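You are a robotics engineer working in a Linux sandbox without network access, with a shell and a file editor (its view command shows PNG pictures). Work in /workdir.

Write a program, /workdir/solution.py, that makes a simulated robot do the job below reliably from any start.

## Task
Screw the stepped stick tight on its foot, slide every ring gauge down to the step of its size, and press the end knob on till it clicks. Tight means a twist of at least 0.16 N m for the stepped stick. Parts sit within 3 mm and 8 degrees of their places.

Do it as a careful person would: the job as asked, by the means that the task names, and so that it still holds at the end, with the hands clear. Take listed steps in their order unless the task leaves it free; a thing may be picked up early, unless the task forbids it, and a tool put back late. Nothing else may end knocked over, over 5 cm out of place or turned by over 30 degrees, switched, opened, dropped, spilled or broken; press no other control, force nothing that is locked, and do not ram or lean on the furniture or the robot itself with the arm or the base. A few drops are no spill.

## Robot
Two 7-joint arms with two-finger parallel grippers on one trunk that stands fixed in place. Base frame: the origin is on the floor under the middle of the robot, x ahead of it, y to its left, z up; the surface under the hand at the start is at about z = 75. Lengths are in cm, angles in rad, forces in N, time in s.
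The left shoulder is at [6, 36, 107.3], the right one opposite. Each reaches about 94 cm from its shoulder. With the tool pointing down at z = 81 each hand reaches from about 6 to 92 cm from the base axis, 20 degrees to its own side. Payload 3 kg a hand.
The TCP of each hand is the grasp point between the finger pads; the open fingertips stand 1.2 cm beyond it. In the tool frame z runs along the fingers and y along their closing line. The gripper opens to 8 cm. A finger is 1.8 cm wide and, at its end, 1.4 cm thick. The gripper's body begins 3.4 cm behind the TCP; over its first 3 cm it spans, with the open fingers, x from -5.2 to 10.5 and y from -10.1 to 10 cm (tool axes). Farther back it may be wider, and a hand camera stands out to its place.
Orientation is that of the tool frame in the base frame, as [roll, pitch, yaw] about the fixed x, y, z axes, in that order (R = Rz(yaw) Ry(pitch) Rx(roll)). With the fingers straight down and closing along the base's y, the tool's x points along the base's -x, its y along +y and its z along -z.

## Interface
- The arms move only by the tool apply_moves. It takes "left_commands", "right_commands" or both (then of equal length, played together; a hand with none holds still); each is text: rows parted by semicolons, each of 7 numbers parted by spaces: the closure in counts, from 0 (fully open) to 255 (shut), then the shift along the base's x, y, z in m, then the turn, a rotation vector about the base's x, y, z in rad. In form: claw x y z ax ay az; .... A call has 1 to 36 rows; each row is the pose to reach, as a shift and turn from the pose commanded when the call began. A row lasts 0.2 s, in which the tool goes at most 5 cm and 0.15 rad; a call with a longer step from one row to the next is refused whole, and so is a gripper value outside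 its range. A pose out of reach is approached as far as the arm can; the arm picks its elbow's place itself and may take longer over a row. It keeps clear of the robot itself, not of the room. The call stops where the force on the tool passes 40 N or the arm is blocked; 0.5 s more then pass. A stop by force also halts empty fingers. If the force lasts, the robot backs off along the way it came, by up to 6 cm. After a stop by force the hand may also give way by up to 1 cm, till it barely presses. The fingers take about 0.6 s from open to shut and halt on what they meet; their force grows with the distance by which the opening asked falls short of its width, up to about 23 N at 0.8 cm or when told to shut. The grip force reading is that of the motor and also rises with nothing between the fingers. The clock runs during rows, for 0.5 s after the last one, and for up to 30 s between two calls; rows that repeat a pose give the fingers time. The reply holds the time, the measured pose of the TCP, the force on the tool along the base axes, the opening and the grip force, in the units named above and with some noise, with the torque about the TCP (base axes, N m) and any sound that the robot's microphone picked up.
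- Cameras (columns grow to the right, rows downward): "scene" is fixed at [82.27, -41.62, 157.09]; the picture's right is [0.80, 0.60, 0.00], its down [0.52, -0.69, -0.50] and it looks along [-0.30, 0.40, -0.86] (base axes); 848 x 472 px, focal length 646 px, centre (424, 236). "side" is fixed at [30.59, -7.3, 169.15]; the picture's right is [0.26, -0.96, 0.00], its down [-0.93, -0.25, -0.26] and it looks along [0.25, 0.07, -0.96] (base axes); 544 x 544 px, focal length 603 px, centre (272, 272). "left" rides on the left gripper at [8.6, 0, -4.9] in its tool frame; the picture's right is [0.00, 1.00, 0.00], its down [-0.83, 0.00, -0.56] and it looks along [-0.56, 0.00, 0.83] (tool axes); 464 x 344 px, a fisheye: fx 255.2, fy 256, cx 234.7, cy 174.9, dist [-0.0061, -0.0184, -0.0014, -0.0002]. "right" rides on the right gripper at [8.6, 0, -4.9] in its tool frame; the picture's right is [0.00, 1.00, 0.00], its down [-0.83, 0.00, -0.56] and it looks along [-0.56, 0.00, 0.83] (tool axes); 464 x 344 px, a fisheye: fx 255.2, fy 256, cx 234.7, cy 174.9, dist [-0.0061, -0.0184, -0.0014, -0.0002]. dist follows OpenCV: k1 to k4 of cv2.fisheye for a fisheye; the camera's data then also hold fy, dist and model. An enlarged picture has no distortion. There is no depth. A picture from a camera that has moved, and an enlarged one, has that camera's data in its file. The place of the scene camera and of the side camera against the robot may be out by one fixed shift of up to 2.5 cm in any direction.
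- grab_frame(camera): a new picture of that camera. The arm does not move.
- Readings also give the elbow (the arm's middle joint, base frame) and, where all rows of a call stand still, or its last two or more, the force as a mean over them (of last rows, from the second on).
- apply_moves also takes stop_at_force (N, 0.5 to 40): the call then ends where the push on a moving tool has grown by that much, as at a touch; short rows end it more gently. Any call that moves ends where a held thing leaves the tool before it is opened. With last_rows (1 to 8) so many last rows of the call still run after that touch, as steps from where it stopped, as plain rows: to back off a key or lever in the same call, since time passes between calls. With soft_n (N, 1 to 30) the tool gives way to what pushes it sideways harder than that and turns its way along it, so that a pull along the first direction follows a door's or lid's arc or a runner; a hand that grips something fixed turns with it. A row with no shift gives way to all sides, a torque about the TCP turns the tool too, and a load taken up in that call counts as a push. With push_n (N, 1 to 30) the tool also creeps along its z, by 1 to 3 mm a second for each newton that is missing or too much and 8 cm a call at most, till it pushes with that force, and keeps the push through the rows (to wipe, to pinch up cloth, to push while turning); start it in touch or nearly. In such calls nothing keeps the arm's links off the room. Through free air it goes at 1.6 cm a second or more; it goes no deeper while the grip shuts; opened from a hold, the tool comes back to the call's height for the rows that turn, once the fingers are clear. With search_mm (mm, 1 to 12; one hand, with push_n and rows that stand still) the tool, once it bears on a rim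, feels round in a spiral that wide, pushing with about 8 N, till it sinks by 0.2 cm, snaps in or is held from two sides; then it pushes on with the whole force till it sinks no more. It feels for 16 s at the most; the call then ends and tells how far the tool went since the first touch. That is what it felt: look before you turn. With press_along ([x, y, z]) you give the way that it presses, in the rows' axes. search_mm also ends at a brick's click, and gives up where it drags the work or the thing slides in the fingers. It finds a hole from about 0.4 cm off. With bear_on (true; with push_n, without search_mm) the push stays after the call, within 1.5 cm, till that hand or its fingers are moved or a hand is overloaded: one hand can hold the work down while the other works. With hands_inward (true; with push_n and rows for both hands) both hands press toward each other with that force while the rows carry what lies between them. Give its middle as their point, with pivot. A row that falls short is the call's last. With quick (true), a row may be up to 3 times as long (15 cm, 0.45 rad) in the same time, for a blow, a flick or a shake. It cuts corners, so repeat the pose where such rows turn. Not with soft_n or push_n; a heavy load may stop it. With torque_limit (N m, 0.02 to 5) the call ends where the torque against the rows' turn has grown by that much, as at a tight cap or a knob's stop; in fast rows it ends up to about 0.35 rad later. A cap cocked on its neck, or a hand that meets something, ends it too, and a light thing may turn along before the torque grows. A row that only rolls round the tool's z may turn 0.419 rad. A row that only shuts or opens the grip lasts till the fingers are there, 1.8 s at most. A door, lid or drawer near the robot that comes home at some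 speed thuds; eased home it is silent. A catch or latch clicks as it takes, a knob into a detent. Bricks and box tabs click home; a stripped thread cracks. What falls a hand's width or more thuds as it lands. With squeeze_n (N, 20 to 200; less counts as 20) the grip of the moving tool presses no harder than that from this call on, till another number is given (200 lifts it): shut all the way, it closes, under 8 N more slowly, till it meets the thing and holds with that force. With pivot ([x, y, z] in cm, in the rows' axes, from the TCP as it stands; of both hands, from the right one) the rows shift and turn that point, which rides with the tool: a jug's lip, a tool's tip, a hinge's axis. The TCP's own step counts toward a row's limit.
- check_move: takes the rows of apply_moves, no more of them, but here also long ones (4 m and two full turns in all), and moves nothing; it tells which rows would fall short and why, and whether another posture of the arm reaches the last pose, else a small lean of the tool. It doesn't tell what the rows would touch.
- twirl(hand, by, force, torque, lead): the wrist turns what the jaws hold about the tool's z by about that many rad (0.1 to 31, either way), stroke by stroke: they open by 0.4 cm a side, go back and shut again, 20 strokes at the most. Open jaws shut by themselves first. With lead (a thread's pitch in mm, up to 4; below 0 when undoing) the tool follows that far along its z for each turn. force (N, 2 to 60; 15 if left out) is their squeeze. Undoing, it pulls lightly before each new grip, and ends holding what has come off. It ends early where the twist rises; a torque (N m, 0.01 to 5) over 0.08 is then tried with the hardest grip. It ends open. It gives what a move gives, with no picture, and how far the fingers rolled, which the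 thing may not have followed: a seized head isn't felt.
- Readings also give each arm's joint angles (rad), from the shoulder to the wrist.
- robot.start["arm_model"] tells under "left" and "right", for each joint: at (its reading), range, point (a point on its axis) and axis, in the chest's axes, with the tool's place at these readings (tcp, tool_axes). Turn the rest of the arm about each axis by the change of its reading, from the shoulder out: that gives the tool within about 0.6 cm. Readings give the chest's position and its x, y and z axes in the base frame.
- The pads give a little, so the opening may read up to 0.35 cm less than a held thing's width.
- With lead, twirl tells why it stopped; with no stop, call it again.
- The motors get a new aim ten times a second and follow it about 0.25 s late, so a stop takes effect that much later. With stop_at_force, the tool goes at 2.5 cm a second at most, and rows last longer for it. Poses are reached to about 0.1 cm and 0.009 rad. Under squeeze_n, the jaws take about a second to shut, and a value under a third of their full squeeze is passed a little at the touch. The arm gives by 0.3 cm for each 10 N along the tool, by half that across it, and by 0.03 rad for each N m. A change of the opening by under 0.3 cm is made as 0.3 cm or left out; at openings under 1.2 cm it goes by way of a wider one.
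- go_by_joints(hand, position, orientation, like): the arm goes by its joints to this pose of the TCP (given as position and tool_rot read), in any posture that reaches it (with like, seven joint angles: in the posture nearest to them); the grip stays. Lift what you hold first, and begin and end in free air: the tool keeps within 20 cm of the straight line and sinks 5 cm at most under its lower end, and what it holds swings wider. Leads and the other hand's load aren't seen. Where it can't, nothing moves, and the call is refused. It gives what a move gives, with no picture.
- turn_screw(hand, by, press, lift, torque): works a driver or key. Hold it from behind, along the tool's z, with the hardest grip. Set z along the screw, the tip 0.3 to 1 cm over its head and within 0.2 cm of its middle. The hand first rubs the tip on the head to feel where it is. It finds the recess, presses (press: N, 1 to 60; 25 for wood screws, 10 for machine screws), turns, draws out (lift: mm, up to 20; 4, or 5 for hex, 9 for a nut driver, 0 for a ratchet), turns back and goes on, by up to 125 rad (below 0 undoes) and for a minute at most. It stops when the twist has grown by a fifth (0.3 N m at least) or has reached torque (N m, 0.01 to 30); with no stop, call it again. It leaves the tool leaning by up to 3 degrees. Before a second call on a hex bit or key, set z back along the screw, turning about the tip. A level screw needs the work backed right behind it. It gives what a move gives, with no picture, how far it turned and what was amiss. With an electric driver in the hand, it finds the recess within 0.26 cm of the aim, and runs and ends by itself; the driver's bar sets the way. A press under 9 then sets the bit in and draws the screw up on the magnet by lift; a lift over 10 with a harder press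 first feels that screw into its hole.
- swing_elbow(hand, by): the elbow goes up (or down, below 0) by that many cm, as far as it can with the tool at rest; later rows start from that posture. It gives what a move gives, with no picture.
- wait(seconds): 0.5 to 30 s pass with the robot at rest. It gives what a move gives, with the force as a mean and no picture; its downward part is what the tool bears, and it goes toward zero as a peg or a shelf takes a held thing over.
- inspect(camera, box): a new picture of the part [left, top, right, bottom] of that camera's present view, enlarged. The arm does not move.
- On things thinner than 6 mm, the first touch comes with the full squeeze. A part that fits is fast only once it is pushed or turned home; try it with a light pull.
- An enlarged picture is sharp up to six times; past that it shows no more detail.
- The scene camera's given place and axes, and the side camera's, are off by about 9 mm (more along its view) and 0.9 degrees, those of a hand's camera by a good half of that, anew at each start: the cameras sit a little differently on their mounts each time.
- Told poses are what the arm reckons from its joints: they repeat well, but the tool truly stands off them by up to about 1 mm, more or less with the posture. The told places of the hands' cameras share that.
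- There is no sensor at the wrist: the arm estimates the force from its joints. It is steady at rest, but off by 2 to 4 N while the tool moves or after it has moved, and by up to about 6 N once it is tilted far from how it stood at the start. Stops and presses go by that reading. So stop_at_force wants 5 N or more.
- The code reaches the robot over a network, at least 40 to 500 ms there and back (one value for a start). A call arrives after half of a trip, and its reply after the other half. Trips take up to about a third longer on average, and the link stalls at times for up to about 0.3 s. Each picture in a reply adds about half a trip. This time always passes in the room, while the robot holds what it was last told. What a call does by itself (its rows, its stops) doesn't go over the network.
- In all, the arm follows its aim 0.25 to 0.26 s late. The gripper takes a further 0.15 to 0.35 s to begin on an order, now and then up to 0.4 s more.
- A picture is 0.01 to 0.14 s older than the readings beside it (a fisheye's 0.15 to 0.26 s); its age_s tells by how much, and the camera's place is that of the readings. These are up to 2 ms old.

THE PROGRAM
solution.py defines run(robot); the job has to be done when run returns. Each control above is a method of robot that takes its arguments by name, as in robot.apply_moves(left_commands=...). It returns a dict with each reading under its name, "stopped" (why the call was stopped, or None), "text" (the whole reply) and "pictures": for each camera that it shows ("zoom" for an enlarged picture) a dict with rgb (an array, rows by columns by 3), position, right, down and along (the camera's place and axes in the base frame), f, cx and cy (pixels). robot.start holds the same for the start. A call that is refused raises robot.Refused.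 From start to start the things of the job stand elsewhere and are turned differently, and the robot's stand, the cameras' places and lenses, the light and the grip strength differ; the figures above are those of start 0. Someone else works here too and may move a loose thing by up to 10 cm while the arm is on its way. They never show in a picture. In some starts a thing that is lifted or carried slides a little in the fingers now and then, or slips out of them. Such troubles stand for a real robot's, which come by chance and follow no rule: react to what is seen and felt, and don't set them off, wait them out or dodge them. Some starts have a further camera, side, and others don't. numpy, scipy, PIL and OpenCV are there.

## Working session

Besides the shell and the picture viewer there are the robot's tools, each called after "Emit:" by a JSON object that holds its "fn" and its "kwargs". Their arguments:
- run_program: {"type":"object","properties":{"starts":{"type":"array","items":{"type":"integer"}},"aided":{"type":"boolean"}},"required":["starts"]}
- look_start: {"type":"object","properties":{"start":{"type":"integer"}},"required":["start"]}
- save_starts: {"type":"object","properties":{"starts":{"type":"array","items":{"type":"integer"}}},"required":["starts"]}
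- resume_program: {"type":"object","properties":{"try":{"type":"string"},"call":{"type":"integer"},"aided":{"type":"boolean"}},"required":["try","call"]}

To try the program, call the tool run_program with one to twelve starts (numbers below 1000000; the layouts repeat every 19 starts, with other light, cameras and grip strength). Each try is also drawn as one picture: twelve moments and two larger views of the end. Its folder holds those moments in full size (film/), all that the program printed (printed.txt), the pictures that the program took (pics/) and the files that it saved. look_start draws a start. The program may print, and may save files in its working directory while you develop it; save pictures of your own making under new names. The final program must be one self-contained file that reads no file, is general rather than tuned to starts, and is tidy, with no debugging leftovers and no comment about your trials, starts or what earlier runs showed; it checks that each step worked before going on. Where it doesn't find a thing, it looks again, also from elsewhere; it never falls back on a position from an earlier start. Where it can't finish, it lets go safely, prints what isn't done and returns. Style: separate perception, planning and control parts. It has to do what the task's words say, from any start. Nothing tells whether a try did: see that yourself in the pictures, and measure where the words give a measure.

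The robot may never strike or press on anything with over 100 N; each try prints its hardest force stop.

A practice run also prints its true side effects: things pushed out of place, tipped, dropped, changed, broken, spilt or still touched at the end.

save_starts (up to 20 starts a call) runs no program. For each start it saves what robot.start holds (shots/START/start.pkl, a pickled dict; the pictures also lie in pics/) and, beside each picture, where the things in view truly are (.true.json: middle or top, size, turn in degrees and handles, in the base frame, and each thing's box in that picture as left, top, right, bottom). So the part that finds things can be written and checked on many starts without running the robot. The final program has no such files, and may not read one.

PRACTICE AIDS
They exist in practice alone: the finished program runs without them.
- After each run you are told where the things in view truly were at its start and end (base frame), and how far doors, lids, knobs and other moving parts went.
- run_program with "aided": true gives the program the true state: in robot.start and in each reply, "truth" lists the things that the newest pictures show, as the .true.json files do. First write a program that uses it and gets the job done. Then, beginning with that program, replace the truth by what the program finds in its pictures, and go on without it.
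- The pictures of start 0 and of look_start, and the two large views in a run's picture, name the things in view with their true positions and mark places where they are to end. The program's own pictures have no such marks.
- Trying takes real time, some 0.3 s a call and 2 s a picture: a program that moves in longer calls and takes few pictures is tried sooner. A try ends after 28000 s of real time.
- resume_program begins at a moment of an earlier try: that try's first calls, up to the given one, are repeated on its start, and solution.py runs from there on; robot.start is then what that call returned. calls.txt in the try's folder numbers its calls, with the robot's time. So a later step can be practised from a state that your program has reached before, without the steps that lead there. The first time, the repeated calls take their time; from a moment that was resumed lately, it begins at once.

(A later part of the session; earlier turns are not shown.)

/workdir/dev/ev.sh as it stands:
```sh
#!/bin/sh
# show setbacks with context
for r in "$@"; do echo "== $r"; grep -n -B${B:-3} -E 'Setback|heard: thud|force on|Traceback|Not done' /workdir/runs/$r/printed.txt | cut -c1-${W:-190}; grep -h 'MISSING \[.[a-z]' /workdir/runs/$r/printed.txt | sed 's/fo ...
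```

```bash
cd /workdir/dev; ls; cat build.sh; cat wrap.py; ./ev.sh 038_start51 038_start52 038_start54 038_start55 | cut -c1-220 | head -120
```

```text
build.sh
c0.py
c1.py
calls.py
dbg.py
dl.py
ds.py
e1.py
e10.py
e11.py
e12.py
e2.py
e3.py
e4.py
e5.py
e6.py
e7.py
e8.py
e9.py
ed.py
ev.sh
exp2.py
exp_base.py
final.py
k1.py
k2.py
k3.py
k4.py
k5.py
k6.py
k7.py
lib.py
lib_old.py
m1.py
mk_close.py
mk_knob.py
p0_head.py
p1_geom.py
p2_parts.py
p3_view.py
p4_colour.py
p5_fit.py
p6_find.py
p6_relief.py
p6_scene.py
p7_plan.py
p8_arm.py
p9_job.py
res.py
s1.py
s2.py
s3.py
s4.py
s5.py
s6.py
s7.py
s8.py
sheet.py
sheet2.py
t_45.py
t_cal.py
t_col.py
t_col2.py
t_cover.py
t_elb.py
t_foot.py
t_foot2.py
t_guess.py
t_ih.py
t_ih2.py
t_kin.py
t_legs.py
t_loc.py
t_ov.py
t_p2.py
t_park.py
t_peg.py
t_plan.py
t_rel.py
t_route.py
t_seat.py
t_shape.py
t_shape2.py
t_stick.py
t_sv.py
t_wood.py
u1.py
u2.py
u3.py
v1.py
v2.py
wrap.py
x30.py
x_elb.py
x_hang.py
x_res.py
#!/bin/sh
cd /workdir/dev
cat p0_head.py p1_geom.py p2_parts.py p3_view.py p4_colour.py p5_fit.py p6_find.py p6_relief.py p6_scene.py p7_plan.py p8_arm.py p9_job.py > final.py
cat final.py "$@" > ../solution.py
python3 -c "import runpy; runpy.run_path('/workdir/solution.py')" && wc -l final.py


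# ---- dev wrapper (not part of the final program)
import pickle as _pk, time as _tm, sys as _sys, traceback as _tb
_run=run; STOP_ON_BLOCK=True
def run(robot):
    LOG=[]; T={t['name']:t for t in robot.start.get('truth',[]) or []}; NOW=[0.0]; N=[0]; ELB={'left':[],'right':[]}; EV=[]; CALLS=[]
    np.set_printoptions(precision=2,suppress=True,linewidth=250)
    def say(*a): print('%5.0f #%d'%(NOW[0],N[0]),*a)
    class R:
        Refused=robot.Refused; start=robot.start
        def __getattr__(s,n):
            def f(**k):
                r=getattr(robot,n)(**k); N[0]+=1
                CALLS.append((n,k,{a:b for a,b in r.items() if a not in('pictures','truth')}))
                if 't' in r:
                    NOW[0]=r['t']
                    for h in ELB: ELB[h].append(r[h+'_elbow'])
                for t in r.get('truth',[]) or []: T[t['name']]=t
                for cam,p in (r.get('pictures') or {}).items():
                    fr=_sys._getframe(3); tag=fr.f_code.co_name
                    if tag[0]=='<': tag=fr.f_back.f_code.co_name
                    LOG.append(dict({a:b for a,b in p.items() if a!='rgb'},png=cv2.imencode('.jpg',p['rgb'][:,:,::-1],[1,97])[1],cam=k.get('camera'),tag=tag,t=NOW[0],truth=r.get('truth')))
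                ex=[l for l in r['text'].split('\n') if l.startswith('heard')]
                if n=='twirl': ex=[l for l in r['text'].split('\n') if not l.startswith(('t:','left_','right_','chest'))]
                if (r.get('stopped') and 'as much as' not in r['stopped']) or ex: say('   ',n,r.get('stopped'),ex)
                if 'blocked' in (r.get('stopped') or ''):
                    say({a:np.array(b) for a,b in r.items() if a.endswith(('position','rot','angles','elbow','force'))})
                    if STOP_ON_BLOCK: raise KeyError('blocked')
                return r
            return f
    g=globals()
    def err(p):
        t=T.get(p.shape.name)
        return '' if t is None or 'truth' not in robot.start else ' err%s tilt %.0f/%s'%(p.middle-t['centre'],np.degrees(p.tilt),t['tilt'])
    def hook(name,show):
        f=g[name]
        def w(*a,**k):
            r=f(*a,**k); EV.append((name,len(LOG),NOW[0],[(x.shape.name,x.origin,x.axis) for x in (*a,*(r if isinstance(r,tuple) else ())) if isinstance(x,Part)],{h.hand:(h.mount.error,h.mount.offset,h.mount.cast) for h in JOB[0].arms}))
            say('  ',name,'p%d'%(len(LOG)-1),show(r,*a)); return r
        g[name]=w
    mv=lambda r,p,*a:'%s %.2f moved%s tilt %.1f%s'%(p.shape.name[:6],r[1],r[0].origin-p.origin,np.degrees(r[0].tilt),err(r[0]))
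    hook('find_again',mv); hook('find_in_hand',mv); hook('axis_as_seen',lambda r,*a:r)
    hook('stick_on_foot',lambda r,*a:r); hook('find_on_stick',lambda r,v,s,st:'%s %.2f over %.2f%s'%(s.name[:6],r[1],r[0].origin[2]-st.origin[2]-s.seat,err(r[0])))
    hook('has_turned',lambda r,a,b,s:(r,round(float(unit(ink_on_stick(a,s).ravel())@unit(ink_on_stick(b,s).ravel())),2)))
    hook('read_scene',lambda r,*a:'foot %s '%r.foot.origin+'; '.join('%s %s %.0f'%(s.name[:4],p.middle.round(1),np.degrees(p.tilt)) for s,p in r.loose.items())+' MISSING %s'%[s.name for s in LOOSE[len(r.stand):] if s not in r.loose])
    JOB=[None]
    def meth(cls,name,before=None,after=None):
        f=getattr(cls,name)
        def w(self,*a,**k):
            if cls is Job: JOB[0]=self
            if before and not (name=='take_posture' and self.pose.p[2]>117): say(name,before(self,*a,**k))
            r=f(self,*a,**k)
            if after: say('  ',name,after(self,r,*a,**k))
            return r
        setattr(cls,name,w)
    meth(Job,'in_turn')
    for n in ('survey','mount_stick','screw_stick','tighten_collar','put_on_knob','press_knob','recover'): meth(Job,n,lambda s:'')
    meth(Job,'slide_on_ring',lambda s,r:r.name); meth(Job,'lead_down',lambda s,r:r.name); meth(Job,'put_aside',lambda s,p:p.shape.name)
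    meth(Job,'calibrate',after=lambda s,r:[(a.mount.error,a.mount.offset) for a in s.arms])
    meth(Job,'take',after=lambda s,r,gs:r and '%s h%.0f t%.0f c%.1f w%.2f z%.2f'%(r.arm.hand,np.degrees(r.pose.swing_and_twist()[1]),np.degrees(held_tilt(r.held)),r.cost,r.arm.width,r.pose.p[2]))
    meth(Job,'straighten',after=lambda s,r,a:'%.0f'%elbow_astray(a)) if 0 else None
    meth(Arm,'take_posture',lambda s,j:'' if 0 else '%s %s -> %s at %s'%(s.hand,s.joints[:3],j[:3],s.pose.p.round(0)))
    f0=Arm.rise
    def rise(self,height,step=3.0,touch=None):
        z=self.pose.p[2]; r=f0(self,height,step,touch)
        if touch or -0.3<height<0: say('     down %.2f of %.2f'%(z-self.pose.p[2],-height),'TOUCH' if r else '','F',self.reading('force'),'' if not self.load or not JOB[0].scene else 'over %.2f'%(self.pose.to_world(self.load.origin)[2]-JOB[0].scene.place_of(self.load.shape).origin[2]))
        return r
    Arm.rise=rise
    meth(Arm,'feel_down',after=lambda s,r,f:[l for l in s.readings['text'].split('\n') if 'since the first' in l or l.startswith('stopped')])
    if STOP_ON_BLOCK:
        fin=Job.finish; Job.finish=lambda s: None if _sys.exc_info()[0] else fin(s)
    try: _run(R())
    except Exception: _tb.print_exc(file=_sys.stdout)
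    finally:
        _pk.dump(dict(log=LOG,ev=EV,calls=CALLS,start={k:v for k,v in robot.start.items()}),open('log.pkl','wb'))
        E={h:np.array(v) for h,v in ELB.items()}
        say('END pics',len(LOG),'cpu %.0f'%_tm.process_time(),'elbow ymax %.0f ymin %.0f zmin %.0f'%(E['left'][:,1].max(),E['right'][:,1].min(),min(e[:,2].min() for e in E.values())))
== 038_start51
61-  602 #283    find_on_stick p76 purple 0.82 over -0.11 err[-0.01 -0.1  -0.06] tilt 3/1
62-  602 #283 slide_on_ring yellow ring gauge
63-  617 #290    find_again p77 yellow 0.00 moved[0. 0. 0.] tilt 0.0 err[ 4.71 -3.49  0.05] tilt 0/0
64:Setback: the yellow ring gauge is not where it was.
--
69-  665 #336 slide_on_ring yellow ring gauge
70-  702 #343    find_again p105 yellow 0.91 moved[0.04 0.03 0.  ] tilt 0.0 err[-0.03 -0.02  0.05] tilt 0/0
71-  707 #346    take right h70 t38 c1.4 w2.04 z76.63
72:  716 #350     apply_moves stopped in row 3 (right hand): the held thing left the tool; the commanded pose is now the measured one ['heard: thud']
73:Setback: the right arm was stopped: stopped in row 3 (right hand): the held thing left the tool; the commanded pose is now the measured one.
--
80-  804 #405    find_again p132 yellow 0.92 moved[-0.09 -0.07  0.  ] tilt 0.0 err[-0.07 -0.06  0.05] tilt 0/0
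81-  810 #408    take right h-10 t38 c1.6 w2.04 z77.58
82-  813 #411     apply_moves stopped in row 6 (right hand): the held thing left the tool; the commanded pose is now the measured one []
83:Setback: the right arm was stopped: stopped in row 6 (right hand): the held thing left the tool; the commanded pose is now the measured one.
 1062 #554 END pics 173 cpu 123 elbow ymax 39 ymin -40 zmin 112
== 038_start52
81-  739 #332    find_on_stick p83 red ri 0.83 over 0.05 err[-0.04 -0.07  0.1 ] tilt 1/1
82-  739 #332 slide_on_ring teal ring gauge
83-  758 #340    find_again p84 teal r 0.00 moved[0. 0. 0.] tilt 0.0 err[-6.94 -6.65  0.05] tilt 0/0
84:Setback: the teal ring gauge is not where it was.
  914 #426 END pics 114 cpu 73 elbow ymax 40 ymin -45 zmin 105
== 038_start54
42-  461 #202 tighten_collar 
43-  509 #221    has_turned p65 (np.True_, 0.53)
44-  526 #228    has_turned p66 (np.True_, 0.68)
45:Setback: the fingers shut to 4.1 cm instead of 3.0 to 3.7 cm.
--
51-  624 #286    stick_on_foot p101 0.012104259001105788
52-  624 #286 tighten_collar 
53-  661 #301    has_turned p103 (np.True_, 0.71)
54:Setback: the fingers shut to 4.1 cm instead of 3.0 to 3.7 cm.
 1161 #550 END pics 165 cpu 106 elbow ymax 44 ymin -39 zmin 114
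== 038_start55
24-  386 #156 tighten_collar 
25-  422 #171    has_turned p56 (np.True_, 0.67)
26-  439 #178    has_turned p57 (np.True_, 0.37)
27:Setback: the fingers shut to 4.1 cm instead of 3.0 to 3.7 cm.
--
33-  534 #235    stick_on_foot p91 0.01544917892174169
34-  534 #235 tighten_collar 
35-  578 #253    has_turned p93 (np.True_, 0.67)
36:Setback: the fingers shut to 4.1 cm instead of 3.0 to 3.7 cm.
 1110 #512 END pics 156 cpu 101 elbow ymax 44 ymin -49 zmin 110
```

```bash
cd /workdir/dev; cat p9_job.py
```

```text
# ======================================================================================================
# The job
# ======================================================================================================

STATIONS = [(58, 19, 115), (52, 8, 113), (64, 27, 116)]
NUDGES = [(0, 0, 0), (0, 0, 0), (0.14, 0, 0), (-0.14, 0, 0), (0, 0.14, 0), (0, -0.14, 0)]
SEATED = 0.25
KNOB_PRESS = 22
MOST_SETBACKS_IN_A_ROW, MOST_STEPS = 8, 90


class Job:
    """The state of the work, and its steps. A step may end early, when it has only made room for itself."""

    def __init__(self, robot):
        self.arms = [Arm(robot, "left"), Arm(robot, "right")]
        self.scene, self.shunned, self.cleared = None, [], set()
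        self.calibrated = self.up_to_date = self.tight = self.clicked = False
        self.setbacks = 0

    # ---- Moving about --------------------------------------------------------------------------------

    def surroundings(self, arm):
        """The relief that an arm must keep clear of, and the points of its hand and its load."""
        relief = self.scene.relief() if self.scene else unseen_relief(max(53.5, abs(arm.pose.p[1]) + 13))
        return relief, hand_cloud(round(arm.width, 1), arm.load)

    def reach(self, arm, goal, beyond=()):
        """Take an arm to a pose over all that is in the way, if it can go there and on along a further path."""
        relief, cloud = self.surroundings(arm)
        for path in routes(arm.pose, goal, relief, cloud):
            legs = plan_legs(arm, relief, cloud, path, beyond)
            if not legs:
                continue
            if goal is not arm.parking:
                for other in self.arms:
                    if other is not arm:
                        self.park(other)
            if arm.can_follow([*path, *beyond]):
                for posture, leg in legs:
                    if posture is not None:
                        arm.take_posture(posture)
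                    arm.follow(leg)
                return True
        return False

    def go(self, arm, goals, then_down=0.0):
        """Take an arm to the first of these poses that it can reach and go down from."""
        if not any(self.reach(arm, goal, poses_between(goal, goal.shifted(-then_down * UP))) for goal in goals):
            raise Setback(f"the {arm.hand} arm finds no way")

    def park(self, arm):
        if not arm.parked:
            self.go(arm, [arm.parking])
            self.raise_elbow(arm)
            arm.parked = True

    def raise_elbow(self, arm):
        arm.take_posture(next(swivels(arm.kinematics, *self.surroundings(arm), arm.joints), arm.joints))

    def straighten(self, arm):
        """An elbow wanders as the arm works. Bring it back up, with the hand well over everything."""
        if not arm.parked and elbow_astray(arm) > 9.0:
            self.reach(arm, arm.pose.shifted(max(TABLE + 30 - arm.pose.p[2], 0) * UP))
            for _ in range(2):
                self.raise_elbow(arm)

    def working_first(self):
        return sorted(self.arms, key=lambda arm: arm.parked)

    def in_turn(self, choices):
        """The choices, with another one first after each setback."""
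        return choices[self.setbacks:] + choices[:self.setbacks]

    # ---- Looking -------------------------------------------------------------------------------------

    def photograph(self, arm):
        """Pictures from a station above the table: those that cover it, and close-ups of all that may be a part."""
        x, y, z = STATIONS[max(self.setbacks - 1, 0) % len(STATIONS)]
        below = np.array([x, arm.side * y, TABLE])
        self.go(arm, [Pose(below + (z - TABLE) * UP, tool_axes(0.0, np.radians(24)))])
        arm.set_fingers(shut=True)
        wide = arm.picture_of(below, 50)
        arm.mount.cast = colour_cast(wide)
        covering = [wide, *(arm.picture_of(below + (ahead, left, 0), 15) for ahead in (-10, 19) for left in (-14, 14))]
        overview = Overview(covering)
        foot = self.scene.foot if self.calibrated else guess_foot([overview])
        sought = LOOSE[len(self.scene.stand):] if self.calibrated else LOOSE
        roughs = [rough for shape in sought for rough in guess(overview, shape, foot)] if foot else []
        close_ups = [arm.picture_of(rough.middle, rough.shape.length / 2 + 2.5) for rough in roughs]
        arm.open()
        return covering, close_ups

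    def calibrate(self):
        """Find the errors of both hands' cameras and the foot's exact place, from views of the foot."""
        places = {}
        for arm in self.working_first():
            views = []
            for pose in calibration_views(self.scene, arm):
                if self.reach(arm, pose):
                    arm.rest()
                    views.append(arm.picture_of(self.scene.foot.at(1.0), 7.0))
            foot, share = fit_part(self.scene.foot, views, (1.5, 1.0, *CLOSE_IN[:5], 0.08), LEVEL, mount=arm.mount)
            if len(views) < 3 or share < 0.4:
                raise Setback(f"the {arm.hand} camera does not show the foot well")
            self.scene.foot, places[arm] = foot, foot.origin
        self.scene.foot = Part(FOOT, np.mean(list(places.values()), axis=0), UP)
        for arm, place in places.items():
            arm.mount.offset = self.scene.foot.origin - place
        self.calibrated = True

    def survey(self):
        """Look over the whole table and find everything anew."""
        if self.calibrated:
            self.recheck_stand()
        stations = [self.photograph(arm) for arm in self.working_first()]
        if not self.calibrated:
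            self.scene = rough_scene(stations)
            if not self.scene:
                raise Setback("the foot is not to be seen")
            self.calibrate()
        self.scene = read_scene(stations, self.scene.foot, self.scene.stand)
        self.up_to_date = True

    def view_stand(self):
        """A picture of the stand from the side."""
        arm = self.working_first()[0]
        self.go(arm, self.in_turn(side_views(self.scene, arm)))
        arm.open(max(arm.opening, 4.0))
        return arm.picture_of(self.scene.foot.at(9.0), 7.5)

    def look_on_stick(self, shape):
        """See whether a ring or the knob is on the stick, and how high."""
        scene = self.scene
        part, share = find_on_stick(self.view_stand(), shape, scene.stand[0])
        scene.stand = [other for other in scene.stand if other.shape is not shape]
        if share > 0.25:
            scene.stand.append(replace(scene.place_of(shape), origin=scene.foot.at(part.origin[2] - TABLE)))
        return share > 0.25

    def recheck_stand(self):
        """After a setback the stick may have fallen off the stud, or a part may have dropped onto the stick."""
        scene = self.scene
        if self.tight:
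            self.look_on_stick(next((ring for ring in RINGS if scene.over_seat(ring) > SEATED), KNOB))
            return
        scene.stand = [scene.place_of(STICK)]
        if stick_on_foot(self.view_stand(), scene) is None:
            scene.stand = []

    def look_again(self, arm, part):
        """A close look at a loose part, which may have been moved."""
        view = arm.picture_of(part.middle, part.shape.length / 2 + 1.6)
        seen, share = find_again(part, view, self.scene.parts(part.shape))
        if share < least_share(part.shape):
            raise Setback(f"the {part.shape.name} is not where it was")
        self.scene.loose[part.shape] = seen
        return seen

    def look_in_hand(self, arm):
        """See how a part sits in the hand. Gives the pictures, which also show what is right under it."""
        arm.rest()
        held = arm.load.carried_by(arm.pose)
        views = ([arm.picture_of(held.at(8.0), 4.5), arm.picture_of(held.origin, 5.5)] if held.shape is STICK
                 else [arm.picture_of(held.at(-0.6), 3.2)])
        held, share = find_in_hand(held, views, arm.pose.R[:, 1])
        if share < (0.42 if held.shape is STICK else 0.25):
            raise Setback(f"the {held.shape.name} is not in the hand as it should be")
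        arm.load = as_held(held, arm.pose)
        return views

    # ---- Taking and setting down ---------------------------------------------------------------------

    def loose(self, shape):
        if shape not in self.scene.loose:
            raise Setback(f"the {shape.name} is not to be seen")
        return self.scene.loose[shape]

    def grasps(self, part, **wishes):
        return plan_grasps(self.scene, self.arms, part, shunned=self.shunned, **wishes)[:16]

    def take(self, grasps):
        """Take a part by the first grasp in reach. Gives that grasp, or None if a close look calls for a new plan."""
        self.straighten(grasps[0].arm)
        for grasp in grasps:
            above = grasp.pose.shifted((3.5 + 0.6 * grasp.part.shape.length) * UP)
            if self.reach(grasp.arm, above, poses_between(above, grasp.pose)):
                break
        else:
            self.shunned += grasps[:1]
            raise Setback("no grasp is in reach")
        arm = grasp.arm
        arm.open(grasp.opening)
        part = self.look_again(arm, grasp.part)
        shift = (part.frame.to_world(grasp.part.frame.to_local(grasp.pose.p)) - grasp.pose.p
                 if part.shape is STICK and part.lies else part.middle - grasp.part.middle) * (1, 1, 0)
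        if np.linalg.norm(shift) > 0.35 or angle_between(part.axis, grasp.part.axis) > 0.25:
            return None
        grasp = replace(grasp, part=part, pose=grasp.pose.shifted(shift))
        self.shunned.append(grasp)
        arm.go_straight(grasp.pose.shifted(2.0 * UP), step=1.5)
        if not arm.ease_to(grasp.pose):
            raise Setback(f"the hand met something on its way to the {part.shape.name}")
        arm.grip(*grasp.widths)
        self.shunned.pop()
        arm.load = as_held(self.scene.loose.pop(part.shape), arm.pose)
        return replace(grasp, pose=arm.pose)

    def set_down(self, arm):
        """Lay what an arm holds on a free spot."""
        poses = plan_setting_down(self.scene, arm, arm.load, arm.opening)
        self.go(arm, [pose.shifted(2.0 * UP) for pose in poses], then_down=2.0)
        arm.rise(-2.0, step=0.3, touch=6)
        part = at_rest(arm.load.carried_by(arm.pose))
        arm.open()
        arm.rise(3.5 + 0.6 * part.shape.length, step=1.5)
        self.look_again(arm, part)

    def put_aside(self, part):
        """Move a part to a free spot; if it is hemmed in, the nearest neighbour that isn't."""
        def distance(other):
            points = other.frame.to_world(other.shape.sparse_surface)
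            return 0.0 if other is part else np.linalg.norm(points - part.middle, axis=1).min()

        for other in sorted(self.scene.loose.values(), key=distance):
            if distance(other) > 10:
                break
            grasps = self.grasps(other, grip=STICK_BALANCE if other.shape is STICK and other.lies else None)
            if not grasps and other.lies and other.shape is not STICK:
                grasps = self.grasps(other, askew=True)
            if grasps:
                grasp = self.take(grasps)
                if grasp:
                    grasp.arm.rise(2.0, step=0.7)
                    self.set_down(grasp.arm)
                return
        raise Setback(f"the hand has no room to take the {part.shape.name}")

    def aim(self, arm, gap, nudge):
        """Bring what an arm holds in line with the stand, a gap over it, by what its camera shows of both."""
        scene, shape = self.scene, arm.load.shape
        top = scene.stand[0] if scene.stand else scene.foot
        target = scene.place_of(shape).at(entry_height(scene, shape) + gap)
        for _ in range(4):
            views = self.look_in_hand(arm)
            held = arm.load.carried_by(arm.pose)
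            seen = target + axis_as_seen(top, views, [held, *scene.stand[1:]]) + nudge
            axes = turn_onto(held.axis, UP) @ arm.pose.R
            arm.go_straight(Pose(seen - axes @ arm.load.origin, axes), step=0.5)
            if np.linalg.norm((seen - held.origin)[:2]) < 0.25 and held.tilt < (0.02 if shape is STICK else 0.1):
                return

    def insert(self, arm, least, most):
        """Lower what an arm holds onto the stand, till it comes to rest between two heights over its place."""
        scene, shape = self.scene, arm.load.shape
        entry = entry_height(scene, shape)
        self.go(arm, plan_hovering(scene, arm, arm.load, arm.opening, 1.8), then_down=entry + 1.8)
        for nudge in NUDGES if shape is STICK else NUDGES[:3]:
            self.aim(arm, 1.2, nudge)
            over, lowest = plan_lowering(scene, arm.pose, arm.load, arm.opening)
            if shape.bore:
                arm.rise(max(lowest, 0.08) - over, step=0.4, touch=8)
            elif shape is KNOB:
                arm.rise(entry + 0.4 - over, step=0.4, touch=6)
                arm.feel_down(KNOB_PRESS)
            else:
                arm.rise(-over, step=0.15, touch=6)
            over = plan_lowering(scene, arm.pose, arm.load, arm.opening)[0]
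            if least < over < most or (shape is KNOB and arm.heard_click):
                return
            arm.rise(entry + 1.2 - over, step=1.0)
        raise Setback(f"the {shape.name} does not go on")

    # ---- The steps -----------------------------------------------------------------------------------

    def in_the_way(self):
        """A part that must leave the foot's side while the hand can still get there, or None."""
        scene = self.scene
        built = replace(scene, stand=[scene.place_of(STICK)], loose={})
        near = sorted((part for part in scene.loose.values() if part.shape is not STICK and scene.off_foot(part) < 14),
                      key=scene.off_foot)
        for part in near:
            if part.shape in self.cleared:
                continue
            grasps = plan_grasps(built, self.arms, part, best_tilt(part.shape))[:8]
            if scene.off_foot(part) < 7.0 or not any(g.cost < 3.2 and can_be_seated(built, g) for g in grasps):
                return part
            self.cleared.add(part.shape)
        return near[0] if near and not plan_tightening(scene, self.arms) else None

    def mount_stick(self):
        """Stand the stick on the foot's stud."""
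        scene, stick, obstacle = self.scene, self.loose(STICK), self.in_the_way()
        grasps = [] if obstacle else [grasp for grasp in self.grasps(stick) if can_be_erected(scene, grasp)]
        if not grasps:
            return self.put_aside(obstacle or stick)
        grasp = self.take(grasps)
        if not grasp:
            return
        arm = grasp.arm
        if stick.lies:
            self.erect(grasp)
        arm.rise(2.0, step=0.7)
        self.insert(arm, 0.25, 0.8)
        arm.open()
        scene.stand.append(scene.place_of(STICK))

    def erect(self, grasp):
        """Raise the top of the lying stick, so that it swings upright between the pads; if it doesn't, lay it back."""
        arm, path, grip = grasp.arm, erecting_path(grasp), np.mean(STICK.grip)
        hinge = arm.load.at(grip)
        arm.follow(path)
        arm.load = Part(STICK, arm.pose.to_world(hinge) - grip * UP, UP).seen_from(arm.pose)
        try:
            self.look_in_hand(arm)
        except Setback:
            arm.follow([*path[::-1], grasp.pose], touch=15)
            arm.open()
            raise

    def screw_stick(self):
        """Spin the stick down its thread by the top step, then tighten it by the collar."""
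        for attempt in range(3):
            rise = stick_on_foot(self.view_stand(), self.scene)
            if rise is None:
                raise Setback("the stick does not stand on the foot")
            if rise < 0.17:
                return self.tighten_collar()
            if attempt < 2:
                self.spin_down(rise)
        raise Setback("the stick does not go down its thread")

    def spin_down(self, rise):
        arm, grip = self.working_first()[0], self.scene.place_of(STICK).at(rise + np.mean(STICK.grip) + 0.3)
        self.go(arm, [Pose(grip + 3.5 * UP, tool_axes(heading * arm.side, 0.0)) for heading in (1.5, 0.5, 2.5)], 4.0)
        arm.open(3.0)
        arm.rise(-3.5, step=0.5, touch=6)
        for _ in range(2):
            arm.twirl(np.pi * (10 * rise / THREAD_PITCH_MM + 1.3))
        arm.open()

    def tighten_collar(self):
        """Turn the collar with the hardest grip till the fingers slip on it, which takes well over the twist asked."""
        for arm, stroke in self.in_turn(plan_tightening(self.scene, self.arms)):
            above = stroke[0].shifted((STICK.length + 1.0) * UP)
            if self.reach(arm, above, [*poses_between(above, stroke[0]), *stroke]):
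                break
        else:
            raise Setback("the collar is out of reach")
        stick = self.scene.stand[0]
        arm.open(COLLAR_OPENING)
        if not arm.ease_to(stroke[0]):
            raise Setback("the hand met something on its way to the collar")
        before = None
        for _ in range(10):
            arm.go_straight(stroke[0])
            arm.rest()
            view = arm.picture_of(stick.at(4.0), 3.0)
            if before and not has_turned(before, view, stick):
                self.tight = True
                return
            before = view
            arm.grip(2 * STICK.radius - 0.4, 2 * STICK.radius + 0.3)
            arm.follow(stroke[1:])
            arm.open()
            arm.follow(stroke[::-1])
        raise Setback("the stick goes on turning")

    def fetch(self, shape):
        """Take a ring or the knob so that it can go to its place. Gives the arm, or None if room was made instead."""
        part = self.loose(shape)
        grasps = [grasp for grasp in self.grasps(part, tilt=best_tilt(shape)) if can_be_seated(self.scene, grasp)]
        grasp = self.take(grasps) if grasps else self.put_aside(part)
        if grasp:
            grasp.arm.rise(2.0, step=0.7)
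            return grasp.arm
        return None

    def slide_on_ring(self, ring):
        if self.scene.over_seat(ring) < np.inf:
            return self.lead_down(ring)
        arm = self.fetch(ring)
        if arm:
            self.insert(arm, -0.8, entry_height(self.scene, ring) - 0.7)
            arm.open()
            if not self.look_on_stick(ring):
                raise Setback(f"the {ring.name} is not on the stick")

    def lead_down(self, ring):
        """Take hold of a ring that hangs cocked above its step, from side after side till it is square and goes down."""
        scene, arm, held, opening = self.scene, self.working_first()[0], threading_hold(ring), 2 * ring.radius + 1.2
        for turned in (0.0, -arm.side, arm.side):
            self.go(arm, plan_hovering(scene, arm, held, opening, 1.8, turned), entry_height(scene, ring) + 1.8)
            arm.open(opening)
            over, lowest = plan_lowering(scene, arm.pose, held, opening)
            hold = max(scene.over_seat(ring), lowest + 0.15)
            arm.rise(hold - over, step=0.5, touch=8)
            arm.set_fingers(shut=True)
            arm.rise(max(lowest, 0.08) - hold, step=0.2, touch=12)
            arm.open()
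            if self.look_on_stick(ring) and scene.over_seat(ring) <= SEATED:
                return
            if scene.over_seat(ring) == np.inf:
                break
        raise Setback(f"the {ring.name} does not go down to its step")

    def put_on_knob(self):
        arm = self.fetch(KNOB)
        if not arm:
            return
        arm.heard_click = False
        try:
            self.insert(arm, -0.8, 0.45)
            arm.open()
        finally:
            self.clicked = arm.heard_click
        if not self.look_on_stick(KNOB):
            raise Setback("the knob is not on the stick")

    def press_knob(self):
        """Press on the knob's top with the shut fingers."""
        arm, top = self.working_first()[0], self.scene.place_of(KNOB).at(KNOB.length + 1.2)
        self.go(arm, [Pose(top + 2.0 * UP, tool_axes(heading * arm.side, 0.0)) for heading in (1.5, 0.0, 3.0)], 2.0)
        arm.heard_click = False
        arm.set_fingers(shut=True)
        arm.rise(-3.2, step=0.12, touch=28)
        arm.rise(4.0, step=1.0)
        self.look_on_stick(KNOB)
        self.clicked = arm.heard_click or self.scene.over_seat(KNOB) < 0.1
        if not self.clicked:
            raise Setback("the knob does not click")

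    # ---- The course of the work ----------------------------------------------------------------------

    def remaining(self):
        """What isn't done yet, in its order: the words for each step, and the step."""
        over = {shape: self.scene.over_seat(shape) if self.scene else np.inf for shape in LOOSE}
        steps = [(over[STICK] == np.inf, "standing the stepped stick on its foot", self.mount_stick),
                 (not self.tight, "screwing the stepped stick tight", self.screw_stick),
                 *((over[ring] > SEATED, f"sliding down the {ring.name}", functools.partial(self.slide_on_ring, ring))
                   for ring in RINGS),
                 (over[KNOB] == np.inf, "putting on the end knob", self.put_on_knob),
                 (not self.clicked, "pressing the end knob till it clicks", self.press_knob)]
        return [(words, step) for left, words, step in steps if left]

    def let_go(self, arm):
        """Free the hand without dropping anything, and lift it clear."""
        arm.rest()
        if arm.load and arm.width > 0.5:
            with contextlib.suppress(Setback):
                self.set_down(arm)
        if arm.load and arm.width > 0.5:
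            arm.rise(TABLE - arm.pose.p[2], step=0.5, touch=6)
        arm.open()
        arm.rise(max(TABLE + 22 - arm.pose.p[2], 0.0), step=2.0)

    def recover(self):
        self.up_to_date = False
        for arm in self.arms:
            if not arm.parked:
                with contextlib.suppress(Setback):
                    self.let_go(arm)

    def work(self):
        fewest_left = len(self.remaining())
        for _ in range(MOST_STEPS):
            if not self.remaining() or self.setbacks >= MOST_SETBACKS_IN_A_ROW:
                return
            try:
                step = self.remaining()[0][1] if self.up_to_date else self.survey
                step()
            except Setback as setback:
                print(f"Setback: {setback}.")
                self.setbacks += 1
                self.recover()
            if len(self.remaining()) < fewest_left:
                fewest_left, self.setbacks = len(self.remaining()), 0

    def finish(self):
        """Bring both hands clear and say how the work stands."""
        if self.remaining():
            self.recover()
        for arm in self.arms:
            with contextlib.suppress(Setback):
                self.park(arm)
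        left = ", ".join(words for words, _ in self.remaining())
        print(f"Not done: {left}." if left else "Done: the stick is tight, and the rings and the knob are on.")


def run(robot):
    job = Job(robot)
    try:
        job.work()
    finally:
        job.finish()
```

```bash
cd /workdir/runs; sed -n 30,70p 038_start54/printed.txt | cut -c1-260; echo; sed -n 20,50p 038_start55/printed.txt | cut -c1-260; echo; sed -n 60,110p 038_start51/printed.txt | cut -c1-260
```

```text
  290 #171    find_again p57 steppe 0.57 moved[ 0.12  0.31 -0.03] tilt 96.0 err[-0.01  0.19 -0.03] tilt 96/96
  298 #174    take left h20 t-96 c0.1 w1.09 z76.41
  305 #178    find_in_hand p59 steppe 0.70 moved[-0.17 -0.26 -0.3 ] tilt 1.2 err[-0.02  0.12  0.03] tilt 1/1
  311 #184    find_in_hand p61 steppe 0.69 moved[-0.01  0.07  0.02] tilt 0.3 err[0.04 0.05 0.11] tilt 0/0
  311 #184    axis_as_seen p61 [ 0.02 -0.01  0.  ]
  317 #186      down 1.68 of 2.29 TOUCH F [ 2.  -1.2  0. ] over 0.61
  318 #187 screw_stick 
  326 #191    stick_on_foot p62 0.5357107278671691
  333 #195      down 3.54 of 3.50  F [ 2.6 -1.7  3.1] 
  396 #196     twirl None ['fingers rolled: 17.541', 'strokes: 7']
  454 #197     twirl it turns too hard, or the strokes slip, at about 0.20 N m ['fingers rolled: 10.821', 'strokes: 6', 'stopped: it turns too hard, or the strokes slip, at about 0.20 N m']
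  461 #202    stick_on_foot p63 0.018209436485662422
  461 #202 tighten_collar 
  509 #221    has_turned p65 (np.True_, 0.53)
  526 #228    has_turned p66 (np.True_, 0.68)
Setback: the fingers shut to 4.1 cm instead of 3.0 to 3.7 cm.
  532 #229 recover 
  539 #232 survey 
  547 #236    stick_on_foot p67 0.05576963692142556
  591 #282    read_scene p100 foot [65.46  6.59 75.  ] blue [51.3 -3.5 75.4] 0; oran [67.9 33.1 75.4] 0; gree [47.   2.1 75.4] 0; purp [50.8 19.2 75.4] 0; yell [77.  19.6 75.4] 0; red  [ 42.7 -11.4  75.4] 0; teal [51.8  5.2 75.4] 0; end  [62.  15.3 76. ] 0 MIS
  591 #282 screw_stick 
  624 #286    stick_on_foot p101 0.012104259001105788
  624 #286 tighten_collar 
  661 #301    has_turned p103 (np.True_, 0.71)
Setback: the fingers shut to 4.1 cm instead of 3.0 to 3.7 cm.
  667 #302 recover 
  674 #305 survey 
  682 #309    stick_on_foot p104 0.03028962239166333
  729 #356    read_scene p137 foot [65.46  6.59 75.  ] blue [51.4 -3.5 75.4] 0; oran [67.9 33.2 75.4] 0; gree [46.9  2.1 75.4] 0; purp [50.9 19.2 75.4] 0; yell [77.  19.6 75.4] 0; red  [ 42.8 -11.4  75.4] 0; teal [51.9  5.2 75.4] 0; end  [62.2 15.3 76. ] 0 MIS
  729 #356 screw_stick 
  761 #361    stick_on_foot p138 0.012827924184975359
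  761 #361 tighten_collar 
  800 #377    has_turned p140 (np.False_, 0.75)
  800 #377 slide_on_ring blue ring gauge
  806 #379 take_posture right [0.55 0.37 0.11] -> [ 0.86  0.38 -0.24] at [ 65.   7. 105.]
  807 #380 take_posture right [ 0.83  0.37 -0.21] -> [ 0.9   0.38 -0.29] at [ 65.   7. 105.]
  814 #385    find_again p141 blue r 0.76 moved[ 0.03 -0.05  0.  ] tilt 0.0 err[-0.06  0.04  0.05] tilt 0/0
  820 #388    take right h-10 t38 c1.6 w2.85 z76.58
  827 #393    find_in_hand p142 blue r 0.82 moved[-0.   -0.01 -0.05] tilt 1.8 err[-0.04  0.04 -0.08] tilt 2/0
  827 #393    axis_as_seen p142 [ 0.01 -0.05  0.  ]
  835 #395      down 11.83 of 12.05  F [-2.  -1.3  4.2] over 1.44

  247 #149      down 3.50 of 3.50  F [0.5 2.1 0.9] 
  308 #150     twirl None ['fingers rolled: 17.314', 'strokes: 7']
  377 #151     twirl it turns too hard, or the strokes slip, at about 0.21 N m ['fingers rolled: 12.252', 'strokes: 8', 'stopped: it turns too hard, or the strokes slip, at about 0.21 N m']
  386 #156    stick_on_foot p54 -0.006651094143990122
  386 #156 tighten_collar 
  422 #171    has_turned p56 (np.True_, 0.67)
  439 #178    has_turned p57 (np.True_, 0.37)
Setback: the fingers shut to 4.1 cm instead of 3.0 to 3.7 cm.
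  445 #179 recover 
  452 #182 survey 
  460 #186    stick_on_foot p58 0.015482660373422164
  502 #231    read_scene p90 foot [70.49 -3.59 75.  ] blue [ 78.3 -17.9  76.4] 0; oran [58.  -9.1 75.4] 0; gree [ 71.6 -13.   76.3] 34; purp [ 61.9 -29.   76.3] 36; yell [ 72.3 -19.5  76.4] 0; red  [63.9 -8.6 75.4] 0; teal [ 49.9 -17.8  75.4] 0; end  [79.2  2.
  502 #231 screw_stick 
  534 #235    stick_on_foot p91 0.01544917892174169
  534 #235 tighten_collar 
  578 #253    has_turned p93 (np.True_, 0.67)
Setback: the fingers shut to 4.1 cm instead of 3.0 to 3.7 cm.
  585 #254 recover 
  591 #257 survey 
  599 #261    stick_on_foot p94 0.043618502732513775
  643 #307    read_scene p126 foot [70.49 -3.59 75.  ] blue [ 78.3 -17.9  76.4] 0; oran [58.  -9.  75.4] 0; gree [ 71.6 -12.9  76.4] 147; purp [ 61.9 -28.9  76.4] 36; yell [ 72.3 -19.4  76.4] 0; red  [64.  -8.7 75.4] 0; teal [ 49.9 -17.8  75.4] 0; end  [79.2  
  643 #307 screw_stick 
  674 #312    stick_on_foot p127 0.040452417902145044
  674 #312 tighten_collar 
  679 #314 take_posture right [ 0.62 -0.59 -0.41] -> [ 0.12 -0.54  0.01] at [ 46. -31. 114.]
  721 #332    has_turned p129 (np.True_, 0.54)
  738 #339    has_turned p130 (np.False_, 0.78)
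  738 #339 slide_on_ring blue ring gauge
  759 #347    find_again p131 blue r 0.73 moved[-0.08  0.12  0.  ] tilt 0.0 err[ 0.02 -0.03  0.05] tilt 0/0
  765 #350    take right h-10 t38 c1.4 w2.81 z77.54
  771 #355    find_in_hand p132 blue r 0.73 moved[-0.07 -0.03 -0.02] tilt 1.1 err[-0.02 -0.03 -0.06] tilt 1/0

  593 #278      down 6.11 of 6.12  F [ 1.7 -1.6  2.7] over 2.36
  602 #283    find_on_stick p76 purple 0.82 over -0.11 err[-0.01 -0.1  -0.06] tilt 3/1
  602 #283 slide_on_ring yellow ring gauge
  617 #290    find_again p77 yellow 0.00 moved[0. 0. 0.] tilt 0.0 err[ 4.71 -3.49  0.05] tilt 0/0
Setback: the yellow ring gauge is not where it was.
  617 #290 recover 
  622 #293 survey 
  630 #297    find_on_stick p78 yellow 0.00 over -0.50 err[11.54 24.39  9.35] tilt 0/0
  665 #336    read_scene p104 foot [65.44  6.39 75.  ] yell [ 53.8 -18.   75.4] 0; red  [46.7  9.5 75.4] 0; teal [47.7 -8.9 75.4] 0; end  [61.8 18.7 77. ] 0 MISSING []
  665 #336 slide_on_ring yellow ring gauge
  702 #343    find_again p105 yellow 0.91 moved[0.04 0.03 0.  ] tilt 0.0 err[-0.03 -0.02  0.05] tilt 0/0
  707 #346    take right h70 t38 c1.4 w2.04 z76.63
  716 #350     apply_moves stopped in row 3 (right hand): the held thing left the tool; the commanded pose is now the measured one ['heard: thud']
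Setback: the right arm was stopped: stopped in row 3 (right hand): the held thing left the tool; the commanded pose is now the measured one.
  716 #350 recover 
  721 #353 survey 
  726 #357    find_on_stick p106 yellow 0.00 over -0.15 err[ 3.24 10.09  8.7 ] tilt 0/0
  734 #360 take_posture right [ 1.52 -0.28 -0.86] -> [ 0.68 -0.18 -0.07] at [ 53.  -7. 112.]
  765 #397    read_scene p131 foot [65.44  6.39 75.  ] yell [62.2 -3.7 76.4] 0; red  [46.6  9.5 75.4] 0; teal [47.7 -8.9 75.4] 0; end  [61.9 19.  77. ] 0 MISSING []
  765 #397 slide_on_ring yellow ring gauge
  804 #405    find_again p132 yellow 0.92 moved[-0.09 -0.07  0.  ] tilt 0.0 err[-0.07 -0.06  0.05] tilt 0/0
  810 #408    take right h-10 t38 c1.6 w2.04 z77.58
  813 #411     apply_moves stopped in row 6 (right hand): the held thing left the tool; the commanded pose is now the measured one []
Setback: the right arm was stopped: stopped in row 6 (right hand): the held thing left the tool; the commanded pose is now the measured one.
  813 #411 recover 
  817 #414 survey 
  824 #418    find_on_stick p133 yellow 0.00 over 0.25 err[2.54 7.39 9.1 ] tilt 0/0
  858 #458    read_scene p160 foot [65.44  6.39 75.  ] yell [62.9 -1.  76.4] 0; red  [46.6  9.5 75.4] 0; teal [47.6 -8.9 75.4] 0; end  [61.8 18.7 77. ] 0 MISSING []
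  858 #458 slide_on_ring yellow ring gauge
  898 #466    find_again p161 yellow 0.94 moved[-0.01 -0.07  0.  ] tilt 0.0 err[-0.05 -0.04  0.05] tilt 0/0
  903 #469    take right h-10 t38 c1.8 w2.07 z77.58
  910 #474    find_in_hand p162 yellow 0.86 moved[-0.05 -0.09  0.01] tilt 1.6 err[-0.01 -0.05 -0.06] tilt 2/0
  910 #474    axis_as_seen p162 [0.02 0.02 0.  ]
  915 #476      down 6.80 of 6.78  F [-0.1 -1.2 -0.2] over 0.06
  924 #481    find_on_stick p163 yellow 0.90 over 0.03 err[-0.05 -0.11  0.08] tilt 1/1
  924 #481 slide_on_ring red ring gauge
  942 #489    find_again p164 red ri 0.91 moved[-0.03 -0.09  0.  ] tilt 0.0 err[-0.09 -0.07  0.05] tilt 0/0
  948 #492    take left h20 t38 c1.4 w1.86 z76.56
  954 #497    find_in_hand p165 red ri 0.79 moved[-0.01  0.03 -0.09] tilt 0.4 err[ 0.04 -0.11  0.09] tilt 0/1
  954 #497    axis_as_seen p165 [ 0.02 -0.04  0.  ]
  958 #499      down 5.16 of 5.18  F [ 1.8 -0.8  3.1] over 0.10
  968 #504    find_on_stick p166 red ri 0.89 over -0.06 err[-0.02 -0.11 -0.01] tilt 1/1
  968 #504 slide_on_ring teal ring gauge
  985 #512    find_again p167 teal r 0.79 moved[ 0.03 -0.07  0.  ] tilt 0.0 err[-0.03 -0.05  0.05] tilt 0/0
  990 #515    take right h-20 t38 c1.4 w1.68 z76.59
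  997 #520    find_in_hand p168 teal r 0.86 moved[-0.08 -0.08  0.02] tilt 1.3 err[-0.11 -0.08  0.06] tilt 1/0
  997 #520    axis_as_seen p168 [-0.03  0.01  0.  ]
 1001 #522      down 3.69 of 3.63  F [ 0.8 -0.6 -0.5] over 0.02
 1010 #527    find_on_stick p169 teal r 0.82 over 0.05 err[-0.09 -0.1   0.1 ] tilt 3/1
 1010 #527 put_on_knob 
 1028 #535    find_again p170 end kn 0.32 moved[ 0.11 -0.06  0.  ] tilt 0.0 err[ 0.11 -0.07  0.05] tilt 0/0
```

```bash
cd /workdir/dev; cat p8_arm.py; cat calls.py
```

```text
# ======================================================================================================
# Control
# ======================================================================================================

class Setback(Exception):
    """A step did not come out as planned."""


class Arm:
    """One arm with its gripper and camera. Its poses are in the frame that both arms share."""

    FULL_OPENING = 8.0
    MOST_ROWS = 36
    SMALLEST_BOX = 78

    def __init__(self, robot, hand):
        start = robot.start
        self.robot, self.hand, self.readings = robot, hand, start
        self.side = 1 if hand == "left" else -1
        self.parking = Pose(np.array([42.0, 36.0 * self.side, 118.0]), tool_axes(np.pi, 0.0))
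        self.mount = Mount()
        self.kinematics = Kinematics(start["arm_model"][hand], start["chest position"], start["chest axes"])
        self.lens = start["pictures"][hand]
        camera = camera_pose(self.lens)
        self.camera = Pose(self.pose.to_local(camera.p), self.pose.R.T @ camera.R)
        self.opening, self.load = self.FULL_OPENING, None
        self.shut = self.parked = self.heard_click = False

    def reading(self, name):
        return np.array(self.readings[f"{self.hand}_{name}"], float)

    @property
    def pose(self):
        axes = Rotation.from_euler("xyz", self.reading("tool_rot")).as_matrix()
        return Pose(self.reading("position") + self.mount.offset, axes)

    @property
    def joints(self):
        return self.reading("joint angles")

    @property
    def width(self):
        return float(self.reading("width"))

    def call(self, control, **arguments):
        try:
            reply = getattr(self.robot, control)(**arguments)
        except self.robot.Refused as refusal:
            raise Setback(f"{control} was refused: {refusal}") from None
        self.heard_click |= any(line.startswith("heard") and ("snap" in line or "click" in line)
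                                for line in reply["text"].splitlines())
        return reply

    def rows(self, path):
        """The rows for a path, as the argument of a move."""
        now, closure = self.pose, 255 if self.shut else round(255 * (1 - self.opening / self.FULL_OPENING))
        rows, last = [], np.zeros(3)
        for pose in path:
            short = turn_vector(pose.R @ now.R.T)
            last = min(short, short - 2 * np.pi * unit(short), key=lambda vector: np.linalg.norm(vector - last))
            rows.append([*(pose.p - now.p) / 100, *last])
        return {f"{self.hand}_commands": ";".join(f"{closure} " + " ".join(f"{v:.5f}" for v in row) for row in rows)}

    def can_follow(self, path):
        """Whether the robot itself finds that the arm reaches the poses of a path."""
        stride = -(-len(path) // self.MOST_ROWS)
        return "fall short" not in self.call("check_move", **self.rows(path[::-1][::stride][::-1]))["text"]

    def follow(self, path, touch=None):
        """Go along a path. With a touch (N), stop at such a push; tells whether that happened."""
        options = {"stop_at_force": touch} if touch else {}
        path, self.parked = list(path), False
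        while path:
            now = self.pose
            leg = list(itertools.takewhile(lambda pose: np.linalg.norm(turn_vector(pose.R @ now.R.T)) < 2.8,
                                           path[:self.MOST_ROWS - 1]))
            path = path[len(leg):]
            self.readings = self.call("apply_moves", **self.rows(leg + leg[-1:]), **options)
            stopped = self.readings["stopped"]
            if stopped and touch and "the force on the tool" in stopped:
                return True
            if stopped:
                raise Setback(f"the {self.hand} arm was stopped: {stopped}")
            if np.linalg.norm(self.pose.p - leg[-1].p) > 1.2:
                raise Setback(f"the {self.hand} arm fell short")
        return False

    def go_straight(self, goal, step=3.0, touch=None):
        return self.follow(poses_between(self.pose, goal, step=step), touch)

    def rise(self, height, step=3.0, touch=None):
        """Go straight up, or down if the height is below zero."""
        return self.go_straight(self.pose.shifted(height * UP), step, touch)

    def ease_to(self, goal):
        """Go straight to a pose close by things, the last bit slowly. Tells whether the hand got there."""
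        near = goal.shifted(0.6 * unit(self.pose.p - goal.p))
        path = poses_between(self.pose, near, step=0.4) + poses_between(near, goal, step=0.12)
        return not self.follow(path, touch=7) or self.pose.p[2] < goal.p[2] + 0.3

    def feel_down(self, force):
        """Go down till the load bears on something, feel around for its hole, and push it home."""
        self.readings = self.call("apply_moves", **self.rows([self.pose] * 2), push_n=force, search_mm=5,
                                  press_along=[0, 0, -1])

    def set_fingers(self, shut):
        self.shut = shut
        self.readings = self.call("apply_moves", **self.rows([self.pose] * 3))

    def open(self, opening=None):
        """Let go, and open as wide as asked or as the fingers were before they shut."""
        self.opening, self.load = opening or self.opening, None
        self.set_fingers(shut=False)

    def grip(self, least, most):
        """Shut the fingers on something whose width should lie between two bounds."""
        self.set_fingers(shut=True)
        if not least < self.width < most:
            raise Setback(f"the fingers shut to {self.width:.1f} cm instead of {least:.1f} to {most:.1f} cm")

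    def take_posture(self, joints):
        """Change to another posture with the tool at the same pose."""
        if np.abs(joints - self.joints).max() > 0.08:
            self.readings = self.call("go_by_joints", hand=self.hand, position=self.reading("position").tolist(),
                                      orientation=self.reading("tool_rot").tolist(), like=joints.tolist())
            if self.readings["stopped"] or np.abs(joints - self.joints).max() > 0.2:
                raise Setback(f"the {self.hand} arm did not take the posture asked")

    def rest(self):
        self.readings = self.call("wait", seconds=0.5)

    def twirl(self, angle):
        self.readings = self.call("twirl", hand=self.hand, by=angle, force=20, torque=0.22, lead=THREAD_PITCH_MM)

    def picture_of(self, point, radius):
        """An enlarged picture of a ball of this radius about a point."""
        pose, lens = self.pose.shifted(-self.mount.offset), self.lens
        local = self.mount.correct(Pose(pose.to_world(self.camera.p), pose.R @ self.camera.R)).to_local(point)
        size = np.array(lens["rgb"].shape[1::-1])
        half = np.clip(lens["f"] * np.arctan2(radius, np.linalg.norm(local)), self.SMALLEST_BOX / 2, size.min() / 2)
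        centre = (lens["cx"], lens["cy"]) + lens["f"] * angle_between(local, UP) * unit(local[:2])
        centre = np.clip(centre, half, size - half)
        box = np.clip(np.round([centre - half, centre + half]), 0, size).astype(int).ravel().tolist()
        zoom = self.call("inspect", camera=self.hand, box=box)["pictures"]["zoom"]
        return View(zoom["rgb"], camera_pose(zoom), zoom["f"], (zoom["cx"], zoom["cy"]), self.mount)
exec(open('dl.py').read())
D=load(sys.argv[1])
for i in range(int(sys.argv[2])-1,int(sys.argv[3])):
    n,k,r=D['calls'][i]
    h='left' if 'left_commands' in k or k.get('hand')=='left' or k.get('camera')=='left' else 'right'
    if n in('inspect','check_move'): print(i+1,n); continue
    rows=k.get(h+'_commands','').split(';')
    print(i+1,n,h,len(rows),rows[-1],{a:b for a,b in k.items() if 'commands' not in a and n=='apply_moves'},*[np.array(r[h+'_'+x]) for x in ('position','tool_rot','force','wrist_torque','width')],(r.get('stopped') or '')[:40])
```

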